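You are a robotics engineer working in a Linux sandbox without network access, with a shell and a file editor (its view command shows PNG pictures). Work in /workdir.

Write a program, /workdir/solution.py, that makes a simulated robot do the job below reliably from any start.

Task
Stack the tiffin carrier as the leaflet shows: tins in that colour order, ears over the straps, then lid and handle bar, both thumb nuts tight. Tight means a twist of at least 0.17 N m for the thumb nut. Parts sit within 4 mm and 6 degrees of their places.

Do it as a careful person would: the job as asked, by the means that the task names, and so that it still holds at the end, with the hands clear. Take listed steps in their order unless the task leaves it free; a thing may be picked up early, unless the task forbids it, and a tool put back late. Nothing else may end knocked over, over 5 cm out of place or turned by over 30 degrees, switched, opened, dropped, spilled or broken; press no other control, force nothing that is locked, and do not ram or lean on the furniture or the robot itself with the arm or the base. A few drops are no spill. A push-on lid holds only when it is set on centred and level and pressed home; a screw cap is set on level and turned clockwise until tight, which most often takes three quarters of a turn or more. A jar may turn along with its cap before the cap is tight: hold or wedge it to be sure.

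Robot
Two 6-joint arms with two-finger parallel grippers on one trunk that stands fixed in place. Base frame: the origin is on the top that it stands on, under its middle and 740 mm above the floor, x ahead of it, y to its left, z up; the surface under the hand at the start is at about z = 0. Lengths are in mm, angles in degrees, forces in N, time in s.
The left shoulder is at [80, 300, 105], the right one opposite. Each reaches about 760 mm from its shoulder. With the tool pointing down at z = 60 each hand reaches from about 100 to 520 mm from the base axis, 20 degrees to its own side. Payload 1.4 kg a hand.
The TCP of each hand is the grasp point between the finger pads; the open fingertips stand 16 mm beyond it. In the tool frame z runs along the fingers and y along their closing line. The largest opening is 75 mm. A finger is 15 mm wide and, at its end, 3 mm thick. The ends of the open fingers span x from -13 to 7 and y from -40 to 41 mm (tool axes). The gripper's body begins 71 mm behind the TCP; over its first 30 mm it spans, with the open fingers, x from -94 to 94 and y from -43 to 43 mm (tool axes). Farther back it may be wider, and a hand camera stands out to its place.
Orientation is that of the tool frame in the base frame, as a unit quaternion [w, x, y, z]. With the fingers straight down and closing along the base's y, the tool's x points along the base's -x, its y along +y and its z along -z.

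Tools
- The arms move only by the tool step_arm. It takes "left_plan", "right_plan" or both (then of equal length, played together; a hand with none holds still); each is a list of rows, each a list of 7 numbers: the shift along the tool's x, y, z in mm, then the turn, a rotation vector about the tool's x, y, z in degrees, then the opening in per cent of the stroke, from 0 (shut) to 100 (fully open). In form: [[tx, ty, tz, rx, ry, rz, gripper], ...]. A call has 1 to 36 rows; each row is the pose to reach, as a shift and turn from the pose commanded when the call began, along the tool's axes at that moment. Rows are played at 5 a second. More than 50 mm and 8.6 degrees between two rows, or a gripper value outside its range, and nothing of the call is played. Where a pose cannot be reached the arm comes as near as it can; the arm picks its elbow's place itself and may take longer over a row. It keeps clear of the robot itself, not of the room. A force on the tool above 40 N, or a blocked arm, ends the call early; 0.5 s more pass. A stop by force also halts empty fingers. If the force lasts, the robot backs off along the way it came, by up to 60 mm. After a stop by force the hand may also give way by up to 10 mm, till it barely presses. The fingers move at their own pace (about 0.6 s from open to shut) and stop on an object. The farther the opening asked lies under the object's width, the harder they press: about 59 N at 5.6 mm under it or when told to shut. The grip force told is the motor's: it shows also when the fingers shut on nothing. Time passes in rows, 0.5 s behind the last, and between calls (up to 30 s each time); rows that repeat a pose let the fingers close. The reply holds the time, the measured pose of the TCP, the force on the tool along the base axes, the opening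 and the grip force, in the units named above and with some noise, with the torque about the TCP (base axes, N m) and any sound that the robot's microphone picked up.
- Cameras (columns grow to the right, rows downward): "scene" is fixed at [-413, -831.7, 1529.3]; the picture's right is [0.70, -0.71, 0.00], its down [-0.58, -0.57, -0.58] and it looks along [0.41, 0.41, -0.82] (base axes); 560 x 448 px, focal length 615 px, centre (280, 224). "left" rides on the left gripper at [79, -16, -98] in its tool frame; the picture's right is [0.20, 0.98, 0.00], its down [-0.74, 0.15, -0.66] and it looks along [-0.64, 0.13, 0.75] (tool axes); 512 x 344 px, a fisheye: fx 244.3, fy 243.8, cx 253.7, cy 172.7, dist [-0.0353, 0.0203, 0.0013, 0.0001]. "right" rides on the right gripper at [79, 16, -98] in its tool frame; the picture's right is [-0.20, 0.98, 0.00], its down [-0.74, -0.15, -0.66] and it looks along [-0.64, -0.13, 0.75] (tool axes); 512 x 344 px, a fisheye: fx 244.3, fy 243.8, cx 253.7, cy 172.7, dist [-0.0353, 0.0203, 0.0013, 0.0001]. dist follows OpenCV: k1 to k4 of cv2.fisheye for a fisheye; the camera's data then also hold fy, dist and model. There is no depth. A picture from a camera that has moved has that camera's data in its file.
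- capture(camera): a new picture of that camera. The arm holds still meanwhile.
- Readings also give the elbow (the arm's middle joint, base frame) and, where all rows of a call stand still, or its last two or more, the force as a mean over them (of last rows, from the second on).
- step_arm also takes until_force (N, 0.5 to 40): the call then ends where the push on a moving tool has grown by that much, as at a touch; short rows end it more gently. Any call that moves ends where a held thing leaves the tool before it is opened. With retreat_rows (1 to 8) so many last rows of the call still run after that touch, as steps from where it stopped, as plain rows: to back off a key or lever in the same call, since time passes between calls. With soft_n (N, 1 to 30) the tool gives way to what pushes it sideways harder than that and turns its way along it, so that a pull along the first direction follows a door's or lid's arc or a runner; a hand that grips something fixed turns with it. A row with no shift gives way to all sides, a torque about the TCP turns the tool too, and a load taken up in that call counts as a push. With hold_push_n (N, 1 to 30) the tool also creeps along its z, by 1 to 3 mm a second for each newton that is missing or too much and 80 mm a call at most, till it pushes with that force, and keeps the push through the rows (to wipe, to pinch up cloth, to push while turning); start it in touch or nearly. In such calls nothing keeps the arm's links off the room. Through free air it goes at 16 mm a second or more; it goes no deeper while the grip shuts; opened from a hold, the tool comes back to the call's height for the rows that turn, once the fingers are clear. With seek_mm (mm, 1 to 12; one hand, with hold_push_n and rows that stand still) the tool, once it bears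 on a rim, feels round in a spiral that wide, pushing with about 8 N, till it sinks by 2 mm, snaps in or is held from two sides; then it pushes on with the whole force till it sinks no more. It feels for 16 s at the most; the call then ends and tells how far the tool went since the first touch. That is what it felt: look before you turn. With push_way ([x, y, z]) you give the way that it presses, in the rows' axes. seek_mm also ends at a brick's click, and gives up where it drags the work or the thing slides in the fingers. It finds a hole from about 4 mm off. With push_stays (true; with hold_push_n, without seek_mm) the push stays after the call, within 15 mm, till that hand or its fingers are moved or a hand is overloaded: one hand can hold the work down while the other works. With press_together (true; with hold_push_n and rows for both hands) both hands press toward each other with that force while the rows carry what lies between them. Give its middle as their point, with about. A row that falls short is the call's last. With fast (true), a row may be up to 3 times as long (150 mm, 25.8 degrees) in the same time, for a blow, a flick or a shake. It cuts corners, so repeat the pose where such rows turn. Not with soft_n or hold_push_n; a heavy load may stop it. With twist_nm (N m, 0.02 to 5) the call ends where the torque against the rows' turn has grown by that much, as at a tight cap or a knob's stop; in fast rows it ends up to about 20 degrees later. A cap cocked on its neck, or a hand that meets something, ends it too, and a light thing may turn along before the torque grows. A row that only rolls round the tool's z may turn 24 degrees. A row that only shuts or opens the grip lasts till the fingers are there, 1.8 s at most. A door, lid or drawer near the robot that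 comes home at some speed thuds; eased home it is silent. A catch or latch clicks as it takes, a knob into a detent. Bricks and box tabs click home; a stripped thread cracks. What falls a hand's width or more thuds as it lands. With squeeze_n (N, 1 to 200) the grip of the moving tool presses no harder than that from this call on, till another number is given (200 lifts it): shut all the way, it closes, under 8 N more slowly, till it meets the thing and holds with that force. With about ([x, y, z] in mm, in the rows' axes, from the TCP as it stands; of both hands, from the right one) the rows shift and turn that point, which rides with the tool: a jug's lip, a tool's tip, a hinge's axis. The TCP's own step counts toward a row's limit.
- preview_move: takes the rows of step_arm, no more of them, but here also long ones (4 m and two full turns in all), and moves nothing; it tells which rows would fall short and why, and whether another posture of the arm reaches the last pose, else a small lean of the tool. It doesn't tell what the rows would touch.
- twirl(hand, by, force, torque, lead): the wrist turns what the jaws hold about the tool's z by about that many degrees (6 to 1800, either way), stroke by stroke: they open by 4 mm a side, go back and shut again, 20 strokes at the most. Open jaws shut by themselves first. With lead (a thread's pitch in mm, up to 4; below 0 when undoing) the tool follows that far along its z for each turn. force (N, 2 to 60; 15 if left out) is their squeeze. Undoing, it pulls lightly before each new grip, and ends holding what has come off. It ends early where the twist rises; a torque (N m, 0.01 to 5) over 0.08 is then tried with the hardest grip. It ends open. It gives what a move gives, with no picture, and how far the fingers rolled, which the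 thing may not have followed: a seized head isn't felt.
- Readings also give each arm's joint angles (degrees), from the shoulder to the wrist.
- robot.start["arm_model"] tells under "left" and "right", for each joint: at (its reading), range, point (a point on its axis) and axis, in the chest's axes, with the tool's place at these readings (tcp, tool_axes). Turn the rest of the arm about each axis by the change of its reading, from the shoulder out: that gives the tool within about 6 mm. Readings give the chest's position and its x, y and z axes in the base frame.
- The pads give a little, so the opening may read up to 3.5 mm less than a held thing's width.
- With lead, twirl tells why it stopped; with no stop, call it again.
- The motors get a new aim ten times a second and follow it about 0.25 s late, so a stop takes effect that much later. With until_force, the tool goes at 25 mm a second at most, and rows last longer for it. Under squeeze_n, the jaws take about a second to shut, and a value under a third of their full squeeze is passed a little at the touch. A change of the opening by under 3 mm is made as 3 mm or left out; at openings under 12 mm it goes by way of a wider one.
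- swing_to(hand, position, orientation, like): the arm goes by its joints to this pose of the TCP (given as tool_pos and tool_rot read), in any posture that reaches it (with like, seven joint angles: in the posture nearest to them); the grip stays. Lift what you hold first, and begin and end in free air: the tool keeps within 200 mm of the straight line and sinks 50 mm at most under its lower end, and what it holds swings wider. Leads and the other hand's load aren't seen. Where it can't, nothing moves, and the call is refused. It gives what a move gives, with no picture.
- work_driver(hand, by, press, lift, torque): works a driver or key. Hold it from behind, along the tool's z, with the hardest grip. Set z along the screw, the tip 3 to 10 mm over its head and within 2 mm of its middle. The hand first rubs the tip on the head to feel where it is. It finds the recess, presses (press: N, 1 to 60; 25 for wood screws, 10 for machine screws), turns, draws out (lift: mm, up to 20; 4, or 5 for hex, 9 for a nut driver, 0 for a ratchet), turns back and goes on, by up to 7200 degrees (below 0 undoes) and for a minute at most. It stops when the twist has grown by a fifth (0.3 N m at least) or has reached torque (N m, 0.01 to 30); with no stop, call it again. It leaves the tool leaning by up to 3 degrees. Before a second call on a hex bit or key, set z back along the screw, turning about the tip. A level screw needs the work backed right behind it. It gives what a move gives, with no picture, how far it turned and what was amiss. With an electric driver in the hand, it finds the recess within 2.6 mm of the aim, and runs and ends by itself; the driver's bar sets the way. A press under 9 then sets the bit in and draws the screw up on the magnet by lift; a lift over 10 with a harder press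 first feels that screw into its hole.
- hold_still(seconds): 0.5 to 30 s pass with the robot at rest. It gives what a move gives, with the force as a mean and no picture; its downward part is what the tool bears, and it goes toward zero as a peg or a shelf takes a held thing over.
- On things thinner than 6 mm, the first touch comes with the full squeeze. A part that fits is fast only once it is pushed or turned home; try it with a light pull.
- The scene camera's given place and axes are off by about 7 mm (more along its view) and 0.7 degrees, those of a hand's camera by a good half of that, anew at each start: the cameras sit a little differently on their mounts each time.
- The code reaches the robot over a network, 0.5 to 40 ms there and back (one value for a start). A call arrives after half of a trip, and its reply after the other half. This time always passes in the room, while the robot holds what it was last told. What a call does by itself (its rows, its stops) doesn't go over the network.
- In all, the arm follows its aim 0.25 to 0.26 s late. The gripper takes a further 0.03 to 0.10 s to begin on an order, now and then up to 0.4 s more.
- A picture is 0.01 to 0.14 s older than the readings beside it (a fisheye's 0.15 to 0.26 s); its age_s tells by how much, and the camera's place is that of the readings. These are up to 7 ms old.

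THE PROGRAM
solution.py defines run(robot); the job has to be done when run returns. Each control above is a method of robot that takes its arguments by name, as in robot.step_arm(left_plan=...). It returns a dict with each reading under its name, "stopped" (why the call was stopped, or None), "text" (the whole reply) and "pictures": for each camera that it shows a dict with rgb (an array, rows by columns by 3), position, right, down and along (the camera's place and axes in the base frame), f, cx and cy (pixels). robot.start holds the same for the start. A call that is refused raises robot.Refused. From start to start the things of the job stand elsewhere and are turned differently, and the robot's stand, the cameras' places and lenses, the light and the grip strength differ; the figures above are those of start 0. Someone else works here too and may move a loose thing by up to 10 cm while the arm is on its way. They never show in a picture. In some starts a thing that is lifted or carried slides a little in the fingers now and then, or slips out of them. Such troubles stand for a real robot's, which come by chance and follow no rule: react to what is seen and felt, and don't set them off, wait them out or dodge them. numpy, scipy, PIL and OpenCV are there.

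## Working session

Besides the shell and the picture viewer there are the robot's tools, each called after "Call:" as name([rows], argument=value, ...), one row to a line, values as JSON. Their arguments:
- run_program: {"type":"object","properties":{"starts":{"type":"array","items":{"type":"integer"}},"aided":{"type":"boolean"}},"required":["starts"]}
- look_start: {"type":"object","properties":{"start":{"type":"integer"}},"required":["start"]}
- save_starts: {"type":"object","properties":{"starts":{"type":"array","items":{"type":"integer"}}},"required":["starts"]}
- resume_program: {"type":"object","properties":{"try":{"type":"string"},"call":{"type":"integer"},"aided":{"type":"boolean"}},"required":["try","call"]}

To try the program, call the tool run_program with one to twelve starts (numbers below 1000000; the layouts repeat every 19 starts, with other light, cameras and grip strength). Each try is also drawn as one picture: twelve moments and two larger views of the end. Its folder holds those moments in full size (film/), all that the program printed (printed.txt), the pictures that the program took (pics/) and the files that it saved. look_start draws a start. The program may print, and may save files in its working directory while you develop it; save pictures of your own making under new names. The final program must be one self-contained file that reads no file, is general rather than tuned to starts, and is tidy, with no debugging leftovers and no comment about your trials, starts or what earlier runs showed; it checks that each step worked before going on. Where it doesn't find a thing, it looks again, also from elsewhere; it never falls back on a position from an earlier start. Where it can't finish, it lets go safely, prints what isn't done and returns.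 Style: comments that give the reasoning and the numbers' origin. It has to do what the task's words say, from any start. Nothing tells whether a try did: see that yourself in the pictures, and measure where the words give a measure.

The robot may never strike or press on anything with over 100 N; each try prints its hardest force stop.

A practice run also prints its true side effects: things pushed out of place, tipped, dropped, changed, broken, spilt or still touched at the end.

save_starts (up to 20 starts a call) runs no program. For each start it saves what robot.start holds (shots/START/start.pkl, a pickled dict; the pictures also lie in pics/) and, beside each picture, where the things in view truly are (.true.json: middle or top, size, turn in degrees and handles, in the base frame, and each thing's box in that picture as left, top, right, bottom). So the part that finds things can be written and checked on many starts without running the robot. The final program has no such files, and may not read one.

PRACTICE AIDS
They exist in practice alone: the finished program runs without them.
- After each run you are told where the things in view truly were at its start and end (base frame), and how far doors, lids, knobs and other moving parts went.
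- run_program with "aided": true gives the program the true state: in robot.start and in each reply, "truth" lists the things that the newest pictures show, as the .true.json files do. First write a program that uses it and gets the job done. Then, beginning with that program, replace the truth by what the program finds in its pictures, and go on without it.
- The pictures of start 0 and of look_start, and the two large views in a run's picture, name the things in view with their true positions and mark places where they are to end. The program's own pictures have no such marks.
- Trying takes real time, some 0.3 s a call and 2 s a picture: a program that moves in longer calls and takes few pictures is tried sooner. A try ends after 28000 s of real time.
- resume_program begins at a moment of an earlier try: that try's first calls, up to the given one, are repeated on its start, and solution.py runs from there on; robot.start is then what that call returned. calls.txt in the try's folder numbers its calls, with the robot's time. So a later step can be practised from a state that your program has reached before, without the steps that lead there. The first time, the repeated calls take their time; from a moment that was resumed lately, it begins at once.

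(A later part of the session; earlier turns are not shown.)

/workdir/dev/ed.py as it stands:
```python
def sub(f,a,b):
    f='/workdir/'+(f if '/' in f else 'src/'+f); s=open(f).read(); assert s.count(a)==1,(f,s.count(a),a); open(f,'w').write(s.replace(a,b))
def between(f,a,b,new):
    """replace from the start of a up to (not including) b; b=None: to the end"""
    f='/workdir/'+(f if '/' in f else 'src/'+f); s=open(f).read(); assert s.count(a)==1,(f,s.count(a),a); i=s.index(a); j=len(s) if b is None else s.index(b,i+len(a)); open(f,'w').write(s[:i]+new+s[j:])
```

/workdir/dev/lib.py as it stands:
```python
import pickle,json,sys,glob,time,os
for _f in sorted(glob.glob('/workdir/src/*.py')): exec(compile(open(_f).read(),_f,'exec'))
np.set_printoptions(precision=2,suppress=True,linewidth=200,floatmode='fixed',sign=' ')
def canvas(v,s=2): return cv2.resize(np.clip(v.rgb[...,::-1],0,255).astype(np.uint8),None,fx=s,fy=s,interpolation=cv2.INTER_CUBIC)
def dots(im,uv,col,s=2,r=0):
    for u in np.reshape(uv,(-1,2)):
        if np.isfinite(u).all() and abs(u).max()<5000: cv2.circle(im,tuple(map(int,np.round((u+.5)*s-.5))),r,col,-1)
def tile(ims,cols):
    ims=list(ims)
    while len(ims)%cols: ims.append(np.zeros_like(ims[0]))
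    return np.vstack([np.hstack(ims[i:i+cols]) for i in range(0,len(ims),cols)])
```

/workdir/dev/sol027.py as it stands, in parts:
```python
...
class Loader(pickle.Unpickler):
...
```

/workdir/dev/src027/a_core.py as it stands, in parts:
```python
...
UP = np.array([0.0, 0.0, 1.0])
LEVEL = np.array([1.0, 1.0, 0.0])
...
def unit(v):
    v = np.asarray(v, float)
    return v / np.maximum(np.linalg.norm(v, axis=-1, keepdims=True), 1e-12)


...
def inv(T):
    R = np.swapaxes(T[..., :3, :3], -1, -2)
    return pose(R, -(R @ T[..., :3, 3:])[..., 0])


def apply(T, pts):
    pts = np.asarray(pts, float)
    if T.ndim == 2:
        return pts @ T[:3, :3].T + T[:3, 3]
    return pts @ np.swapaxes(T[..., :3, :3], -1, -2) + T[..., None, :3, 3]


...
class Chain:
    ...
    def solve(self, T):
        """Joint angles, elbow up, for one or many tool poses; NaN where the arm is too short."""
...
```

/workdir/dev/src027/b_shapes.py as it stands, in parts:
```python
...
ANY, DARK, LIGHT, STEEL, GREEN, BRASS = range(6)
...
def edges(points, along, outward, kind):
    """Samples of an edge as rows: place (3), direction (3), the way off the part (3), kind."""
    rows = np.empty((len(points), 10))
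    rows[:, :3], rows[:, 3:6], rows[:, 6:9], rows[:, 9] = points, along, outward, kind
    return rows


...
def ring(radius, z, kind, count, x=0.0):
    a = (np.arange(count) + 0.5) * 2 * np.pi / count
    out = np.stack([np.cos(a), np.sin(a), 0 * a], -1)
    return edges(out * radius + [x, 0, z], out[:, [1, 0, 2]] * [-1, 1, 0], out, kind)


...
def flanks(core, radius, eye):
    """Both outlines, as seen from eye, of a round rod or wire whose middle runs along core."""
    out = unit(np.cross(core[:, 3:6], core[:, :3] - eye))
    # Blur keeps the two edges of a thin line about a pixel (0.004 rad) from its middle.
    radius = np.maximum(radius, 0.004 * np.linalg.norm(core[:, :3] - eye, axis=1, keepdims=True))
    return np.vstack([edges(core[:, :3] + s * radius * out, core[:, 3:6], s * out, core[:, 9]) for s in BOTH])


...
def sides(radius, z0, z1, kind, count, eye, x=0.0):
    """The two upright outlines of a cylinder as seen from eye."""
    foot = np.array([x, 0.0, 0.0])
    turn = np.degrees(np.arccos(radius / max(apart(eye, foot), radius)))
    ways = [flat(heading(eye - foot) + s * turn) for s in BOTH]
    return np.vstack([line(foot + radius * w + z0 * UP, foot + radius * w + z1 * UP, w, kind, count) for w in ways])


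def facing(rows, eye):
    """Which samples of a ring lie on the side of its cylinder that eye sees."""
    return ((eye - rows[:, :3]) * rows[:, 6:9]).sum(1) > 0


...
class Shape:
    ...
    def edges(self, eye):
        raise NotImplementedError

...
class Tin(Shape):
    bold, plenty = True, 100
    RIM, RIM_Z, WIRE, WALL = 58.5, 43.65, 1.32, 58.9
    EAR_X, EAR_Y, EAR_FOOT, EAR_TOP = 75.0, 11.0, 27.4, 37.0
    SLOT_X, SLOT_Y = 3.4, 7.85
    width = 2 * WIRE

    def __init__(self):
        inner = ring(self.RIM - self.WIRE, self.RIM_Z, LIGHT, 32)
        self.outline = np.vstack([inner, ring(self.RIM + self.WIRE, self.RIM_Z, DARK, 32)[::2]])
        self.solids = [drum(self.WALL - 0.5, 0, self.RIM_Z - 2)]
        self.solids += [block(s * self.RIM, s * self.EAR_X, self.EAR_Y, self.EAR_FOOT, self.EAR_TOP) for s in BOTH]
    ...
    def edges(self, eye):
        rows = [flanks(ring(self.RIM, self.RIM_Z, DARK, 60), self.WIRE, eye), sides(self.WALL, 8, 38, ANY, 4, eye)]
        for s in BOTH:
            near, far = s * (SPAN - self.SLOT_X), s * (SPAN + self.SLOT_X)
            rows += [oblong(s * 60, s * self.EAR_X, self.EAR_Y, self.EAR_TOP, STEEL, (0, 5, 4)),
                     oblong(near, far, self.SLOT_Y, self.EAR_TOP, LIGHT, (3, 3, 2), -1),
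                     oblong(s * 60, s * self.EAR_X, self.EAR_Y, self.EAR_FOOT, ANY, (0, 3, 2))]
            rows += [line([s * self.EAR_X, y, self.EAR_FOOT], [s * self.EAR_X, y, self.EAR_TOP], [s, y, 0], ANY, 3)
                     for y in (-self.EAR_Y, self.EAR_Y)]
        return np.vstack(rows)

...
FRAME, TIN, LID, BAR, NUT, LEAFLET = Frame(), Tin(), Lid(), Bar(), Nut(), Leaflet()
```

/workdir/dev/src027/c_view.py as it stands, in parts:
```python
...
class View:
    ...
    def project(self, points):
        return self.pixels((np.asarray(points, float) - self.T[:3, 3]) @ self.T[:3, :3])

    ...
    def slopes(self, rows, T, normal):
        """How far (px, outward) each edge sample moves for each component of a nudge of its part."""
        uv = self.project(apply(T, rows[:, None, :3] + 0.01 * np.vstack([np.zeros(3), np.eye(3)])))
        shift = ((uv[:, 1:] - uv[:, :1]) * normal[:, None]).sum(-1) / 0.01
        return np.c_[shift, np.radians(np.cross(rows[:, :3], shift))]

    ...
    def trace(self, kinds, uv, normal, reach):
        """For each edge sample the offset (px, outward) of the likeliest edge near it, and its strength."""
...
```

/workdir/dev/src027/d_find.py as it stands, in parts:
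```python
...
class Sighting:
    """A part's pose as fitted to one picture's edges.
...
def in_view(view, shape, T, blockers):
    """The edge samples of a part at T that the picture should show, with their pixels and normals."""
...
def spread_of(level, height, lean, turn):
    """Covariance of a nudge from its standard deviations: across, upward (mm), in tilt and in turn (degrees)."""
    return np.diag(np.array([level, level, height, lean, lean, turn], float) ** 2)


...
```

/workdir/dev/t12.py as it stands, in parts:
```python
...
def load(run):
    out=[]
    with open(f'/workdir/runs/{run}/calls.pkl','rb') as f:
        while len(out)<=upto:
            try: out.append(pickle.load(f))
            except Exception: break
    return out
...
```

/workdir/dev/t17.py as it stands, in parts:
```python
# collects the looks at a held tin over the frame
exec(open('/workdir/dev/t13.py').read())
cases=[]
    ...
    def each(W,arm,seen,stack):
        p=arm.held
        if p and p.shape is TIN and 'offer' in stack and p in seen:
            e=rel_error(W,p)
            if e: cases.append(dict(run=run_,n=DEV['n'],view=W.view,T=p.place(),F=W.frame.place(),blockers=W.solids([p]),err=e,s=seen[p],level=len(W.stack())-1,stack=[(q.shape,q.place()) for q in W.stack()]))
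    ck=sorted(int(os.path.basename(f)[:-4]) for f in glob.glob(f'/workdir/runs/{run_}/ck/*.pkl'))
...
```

View /tmp/a.jpg

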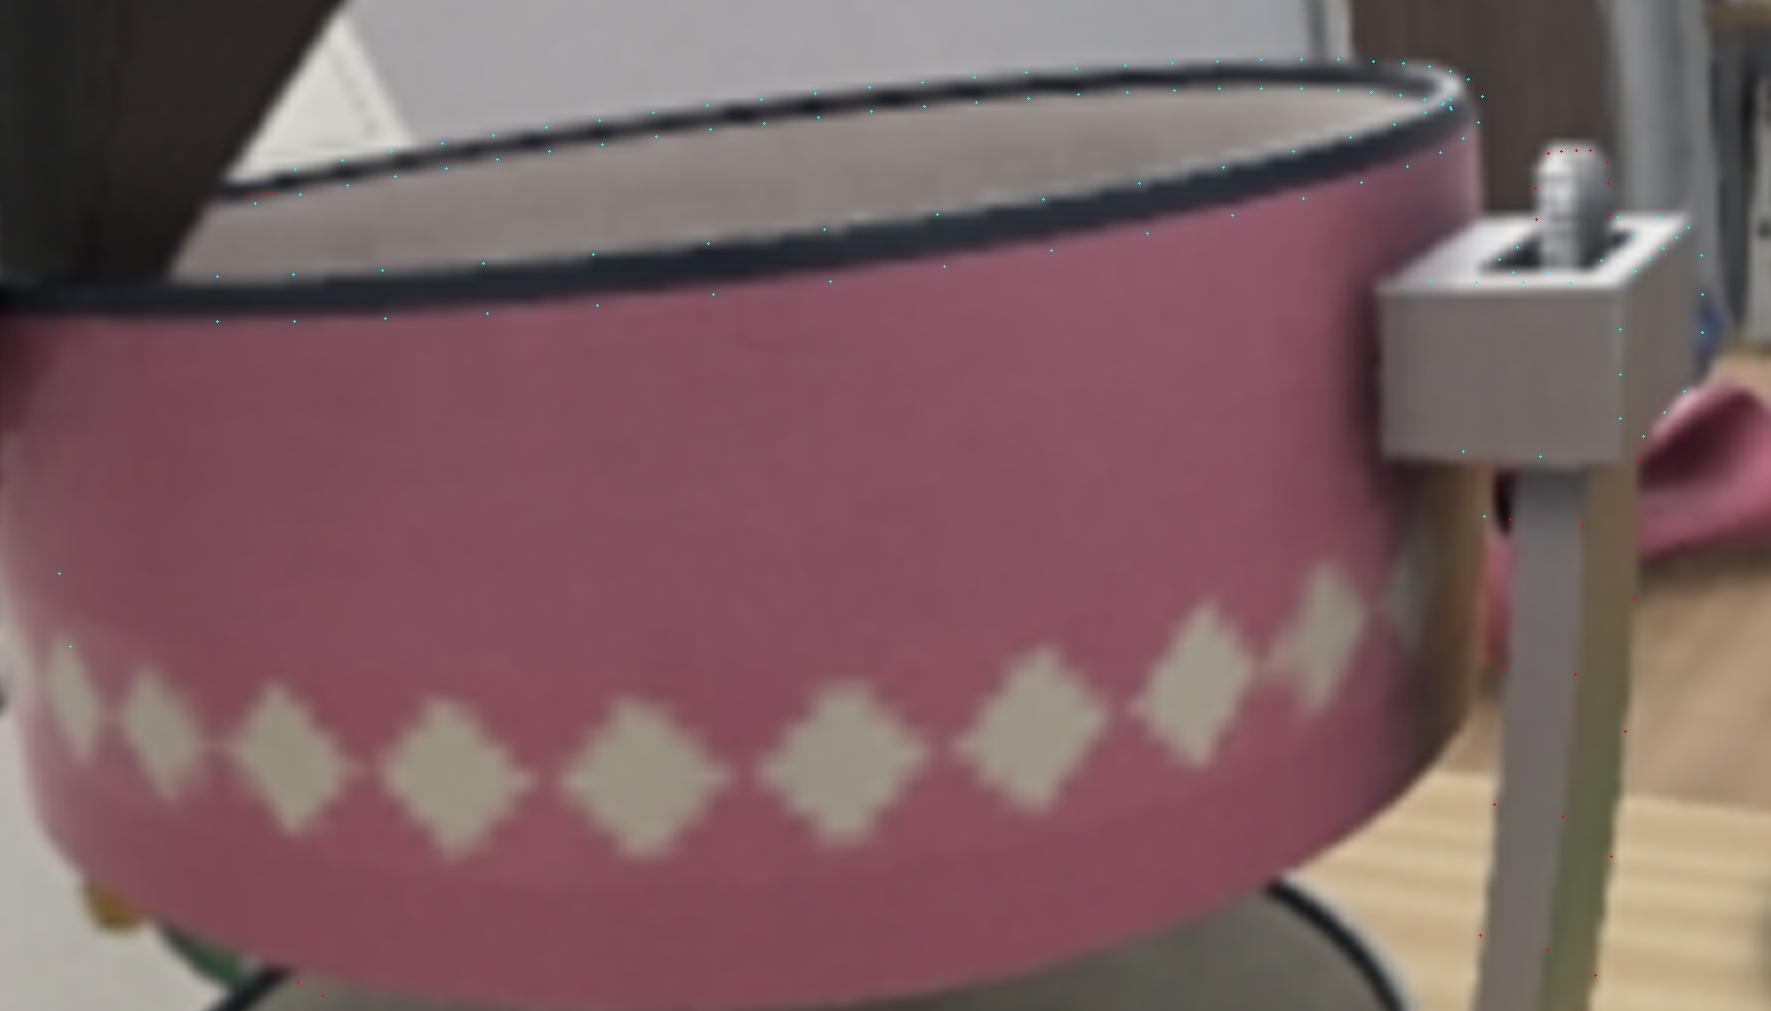

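```bash
cd /workdir; export OMP_NUM_THREADS=1 OPENBLAS_NUM_THREADS=1; python3 - <<'EOF'
exec(open('/workdir/dev/ed.py').read())
sub('b_shapes.py','''    RIM, RIM_Z, WIRE, WALL = 58.5, 43.65, 1.32, 58.9
''','''    RIM, RIM_Z, WIRE = 58.5, 43.65, 1.32
    WALL, WALL_FOOT = 58.9, 4.0
''')
sub('b_shapes.py','''        rows = [flanks(ring(self.RIM, self.RIM_Z, DARK, 60), self.WIRE, eye), sides(self.WALL, 8, 38, ANY, 4, eye)]
''','''        foot = ring(self.WALL, self.WALL_FOOT, ANY, 80)
        foot = foot[facing(foot, eye)]
        foot[:, 6:9] = -UP
        rows = [flanks(ring(self.RIM, self.RIM_Z, DARK, 60), self.WIRE, eye), sides(self.WALL, 16, 42, ANY, 6, eye), foot]
''')
EOF
cat > dev/t18.py <<'EOF'
# joint calibration of a shape's sizes over many pictures, poses free
exec(open('/workdir/dev/t13.py').read())
def calibrate(shape,cases,names,rounds=4,lenient=True):
    for it in range(rounds):
        H=np.zeros((len(names),)*2); g=np.zeros(len(names)); res=[]
        for c in cases:
            v=c['view']; s=Sighting(v,shape,c['fit'],spread_of(5,5,3,3),c['blockers'],(8,6,4,3,2,2) if it==0 else (3,2),None,lenient); T=c['fit']=s.T
            eye=apply(inv(T),v.T[:3,3]); allrows=shape.edges(eye); rows,uv,n=in_view(v,shape,T,c['blockers'])
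            idx=[np.argmin(np.abs(allrows-r).sum(1)) for r in rows]
            off,st=v.trace([(rows[:,9:].astype(int),1)]+lenient*[(ANY,0.6)],uv,n,2)
            J=v.slopes(rows,T,n); K=[]
            for k in names:
                old=getattr(shape,k); setattr(shape,k,old+1e-3); r2=shape.edges(eye); setattr(shape,k,old)
                K.append(((v.project(apply(T,r2[idx,:3]))-uv)*n).sum(1)/1e-3 if len(r2)==len(allrows) else 0*off)
            K=np.array(K).T; w=st/(1+(off/0.6)**2)**2
            P=np.diag(w)-(J*w[:,None])@np.linalg.solve(J.T@(J*w[:,None])+1e-3*np.eye(6),(J*w[:,None]).T)
            H+=K.T@P@K; g+=K.T@P@off; res.append(np.sqrt((w*off**2).sum()/w.sum()))
        step=np.linalg.solve(H+0.5*np.eye(len(names)),g)*1.3
        for k,d in zip(names,step): setattr(shape,k,getattr(shape,k)+d)
        print(it,'rms %.3f'%np.mean(res),' '.join('%s=%.2f'%(k,getattr(shape,k)) for k in names))
    print('+-',0.3*np.sqrt(np.linalg.inv(H+1e-3*np.eye(len(names))).diagonal()))
EOF
cat > /tmp/c.py <<'EOF'
exec(open('/workdir/dev/t18.py').read())
cases=sum((Loader(open(f,'rb')).load() for f in ('/tmp/tin_a.pkl','/tmp/tin_b.pkl')),[])
from collections import defaultdict
by=defaultdict(list)
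for c in cases: c['fit']=c['T']; by[c['run'],c['level']].append(c)
use=sum((v[:3] for v in by.values()),[])
calibrate(TIN,use,'WIRE WALL WALL_FOOT EAR_X EAR_Y EAR_FOOT EAR_TOP SLOT_X SLOT_Y'.split(),7)
A=[];B=[]
for k,v in by.items():
    v=v[:3]; e0=np.mean([c['err'][0] for c in v],0); d=np.mean([apply(inv(c['F'])@c['fit'],[0,0,22.5])-apply(inv(c['F'])@c['T'],[0,0,22.5]) for c in v],0)
    c=v[0]; s=unit(apply(inv(c['F']),c['view'].T[:3,3])*LEVEL); R=np.array([s,np.cross(UP,s),UP])
    A.append(R@e0);B.append(R@(e0+d)); print(k,A[-1],B[-1])
print(np.mean(A,0),np.std(A,0),np.mean(B,0),np.std(B,0))
EOF
python3 /tmp/c.py
```

```text
0 rms 0.291 WIRE=1.31 WALL=59.15 WALL_FOOT=3.48 EAR_X=74.87 EAR_Y=10.94 EAR_FOOT=27.31 EAR_TOP=36.89 SLOT_X=3.43 SLOT_Y=7.91
1 rms 0.266 WIRE=1.31 WALL=59.46 WALL_FOOT=3.53 EAR_X=74.84 EAR_Y=10.89 EAR_FOOT=27.27 EAR_TOP=36.84 SLOT_X=3.44 SLOT_Y=7.94
2 rms 0.256 WIRE=1.30 WALL=59.67 WALL_FOOT=3.70 EAR_X=74.84 EAR_Y=10.87 EAR_FOOT=27.24 EAR_TOP=36.82 SLOT_X=3.45 SLOT_Y=7.98
3 rms 0.251 WIRE=1.30 WALL=59.81 WALL_FOOT=3.82 EAR_X=74.85 EAR_Y=10.87 EAR_FOOT=27.22 EAR_TOP=36.81 SLOT_X=3.46 SLOT_Y=7.99
4 rms 0.249 WIRE=1.29 WALL=59.88 WALL_FOOT=3.88 EAR_X=74.85 EAR_Y=10.87 EAR_FOOT=27.20 EAR_TOP=36.80 SLOT_X=3.46 SLOT_Y=8.00
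5 rms 0.248 WIRE=1.29 WALL=59.91 WALL_FOOT=3.90 EAR_X=74.86 EAR_Y=10.87 EAR_FOOT=27.20 EAR_TOP=36.80 SLOT_X=3.46 SLOT_Y=8.00
6 rms 0.247 WIRE=1.29 WALL=59.92 WALL_FOOT=3.91 EAR_X=74.86 EAR_Y=10.87 EAR_FOOT=27.20 EAR_TOP=36.80 SLOT_X=3.46 SLOT_Y=8.01
+- [ 0.00  0.01  0.02  0.01  0.01  0.02  0.01  0.01  0.01]
('027_start2', 0) [ 0.29  0.31  1.49] [ 0.01  0.42  1.34]
('027_start2', 1) [ 0.18 -0.36  1.65] [ 0.42 -0.48  1.77]
('027_start2', 2) [-0.02  0.34  0.57] [ 0.72 -0.17  0.69]
('027_start7', 0) [-0.21 -0.23  1.10] [ 0.08 -0.35  1.24]
('027_start7', 1) [ 0.11  0.15  1.07] [ 0.20  0.25  1.14]
('027_start7', 2) [-0.43 -0.18  0.54] [-0.27 -0.16  0.58]
('027_start8', 0) [ 1.06 -0.33  2.27] [ 1.27 -0.38  2.36]
('027_start8', 1) [ 0.49  0.04  1.33] [ 1.16 -0.29  1.72]
('027_start8', 2) [ 1.03 -0.20  0.78] [ 0.98 -0.10  0.75]
('027_start16', 0) [ 1.60  0.14  3.34] [ 1.63  0.15  3.39]
('027_start16', 1) [ 0.58 -0.43  1.72] [ 0.53 -0.40  1.68]
('027_start16', 2) [ 0.61 -0.25  0.71] [ 0.61 -0.21  0.70]
('027_start20', 0) [-0.56  0.14  0.68] [-0.13 -0.15  0.95]
('027_start20', 1) [ 1.26 -1.25  1.56] [ 1.07 -1.29  1.48]
('027_start20', 2) [ 0.95 -0.22  0.93] [ 0.77 -0.18  0.84]
('027_start22', 0) [ 0.61 -0.25  1.83] [ 0.74 -0.24  1.90]
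('027_start22', 1) [ 1.05 -0.91  1.74] [ 1.03 -0.87  1.72]
('027_start22', 2) [ 0.96 -0.66  0.76] [ 0.90 -0.59  0.72]
('027_start24', 0) [-1.45  0.68  0.42] [-0.31  0.02  0.72]
('027_start24', 1) [ 0.63 -0.64  0.98] [ 0.54 -0.61  0.97]
('027_start24', 2) [ 0.79 -1.12  0.26] [ 0.61 -0.95  0.17]
('027_start28', 0) [-0.12 -0.20  1.54] [-0.28 -0.27  1.45]
('027_start28', 1) [ 0.49 -0.18  1.31] [ 0.45 -0.21  1.32]
('027_start28', 2) [ 0.03 -0.36  0.63] [ 0.23 -0.34  0.69]
('027_start31', 0) [ 1.16  0.36  2.15] [ 1.21  0.38  2.18]
('027_start31', 1) [ 0.17 -0.16  1.90] [ 0.24 -0.11  1.97]
('027_start31', 2) [-3.41  1.74  0.27] [ 0.30 -0.61  0.64]
('027_start33', 0) [ 1.19 -0.25  1.49] [ 0.92 -0.15  1.40]
('027_start33', 1) [ 1.89 -0.65  0.94] [ 1.71 -0.55  0.88]
('027_start33', 2) [ 0.40 -0.93  0.49] [ 0.94 -0.61  0.71]
('027_start34', 0) [ 1.32  0.30  1.77] [ 1.36  0.26  1.81]
('027_start34', 1) [ 1.61 -0.70  1.72] [ 1.52 -0.63  1.68]
('027_start34', 2) [ 0.75 -0.34  1.04] [ 0.66 -0.38  1.00]
('027_start36', 0) [ 0.79 -0.88  0.87] [ 0.41 -0.71  0.72]
('027_start36', 1) [ 1.52 -0.84  1.05] [ 1.24 -0.67  0.93]
('027_start36', 2) [ 0.99  0.37  0.23] [ 0.89  0.49  0.16]
[ 0.51 -0.22  1.20] [ 0.95  0.56  0.66] [ 0.68 -0.30  1.23] [ 0.53  0.39  0.65]
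```

```bash
cd /workdir && wc src/*.py && ls dev runs | head -100
```

```text
   207   1038   7868 src/a_core.py
   348   2326  16203 src/b_shapes.py
   131    964   7433 src/c_view.py
   201   1552  11182 src/d_find.py
   298   1843  15017 src/e_arm.py
   281   1786  14467 src/f_world.py
   146   1135   9214 src/g_plan.py
   233   1435  12289 src/h_hand.py
   175   1076   9468 src/i_nut.py
   299   1703  15255 src/j_job.py
  2319  14858 118396 total
dev:
S.json
a.png
b.png
b_shapes_old.py
build.sh
camT.pkl
camdata.pkl
camdata2.pkl
camfit.py
dips.py
ed.py
errfit.py
errfit2.py
errfit3.py
events.py
fake.py
fric.py
harness.py
lg.sh
lib.py
ov.py
ov0.png
ov12.png
ov18.png
ov2.py
ov6.png
ovc.py
ovs.py
plot.py
reach.py
relsum.py
resume.txt
rp.py
shapecal.py
shapes_fit.py
sheet.py
sol026.py
sol027.py
src027
t.py
t1.py
t10.py
t11.py
t12.py
t13.py
t14.py
t15.py
t16.py
t17.py
t18.py
t2.py
t3.py
t4.py
t5.py
t6.py
t7.py
t8.py
t9.py
toy.py
tr.py
truthcmp.py
vis0.py
x1.py
x2.py
x3.py
x4.py
x5.py
x6.py
x7.py
x_common.py
y1.py
y2.py
y3.py
y4.py

runs:
002_start1
003_start0
004_start1
004_start2
005_start16
005_start2
005_start3
005_start8
006_start10
006_start3
006_start8
007_start16
007_start3
007_start8
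008_start3
008_start8
009_start3
010_start3
011_start3
012_start1
012_start3
012_start4
012_start7
```

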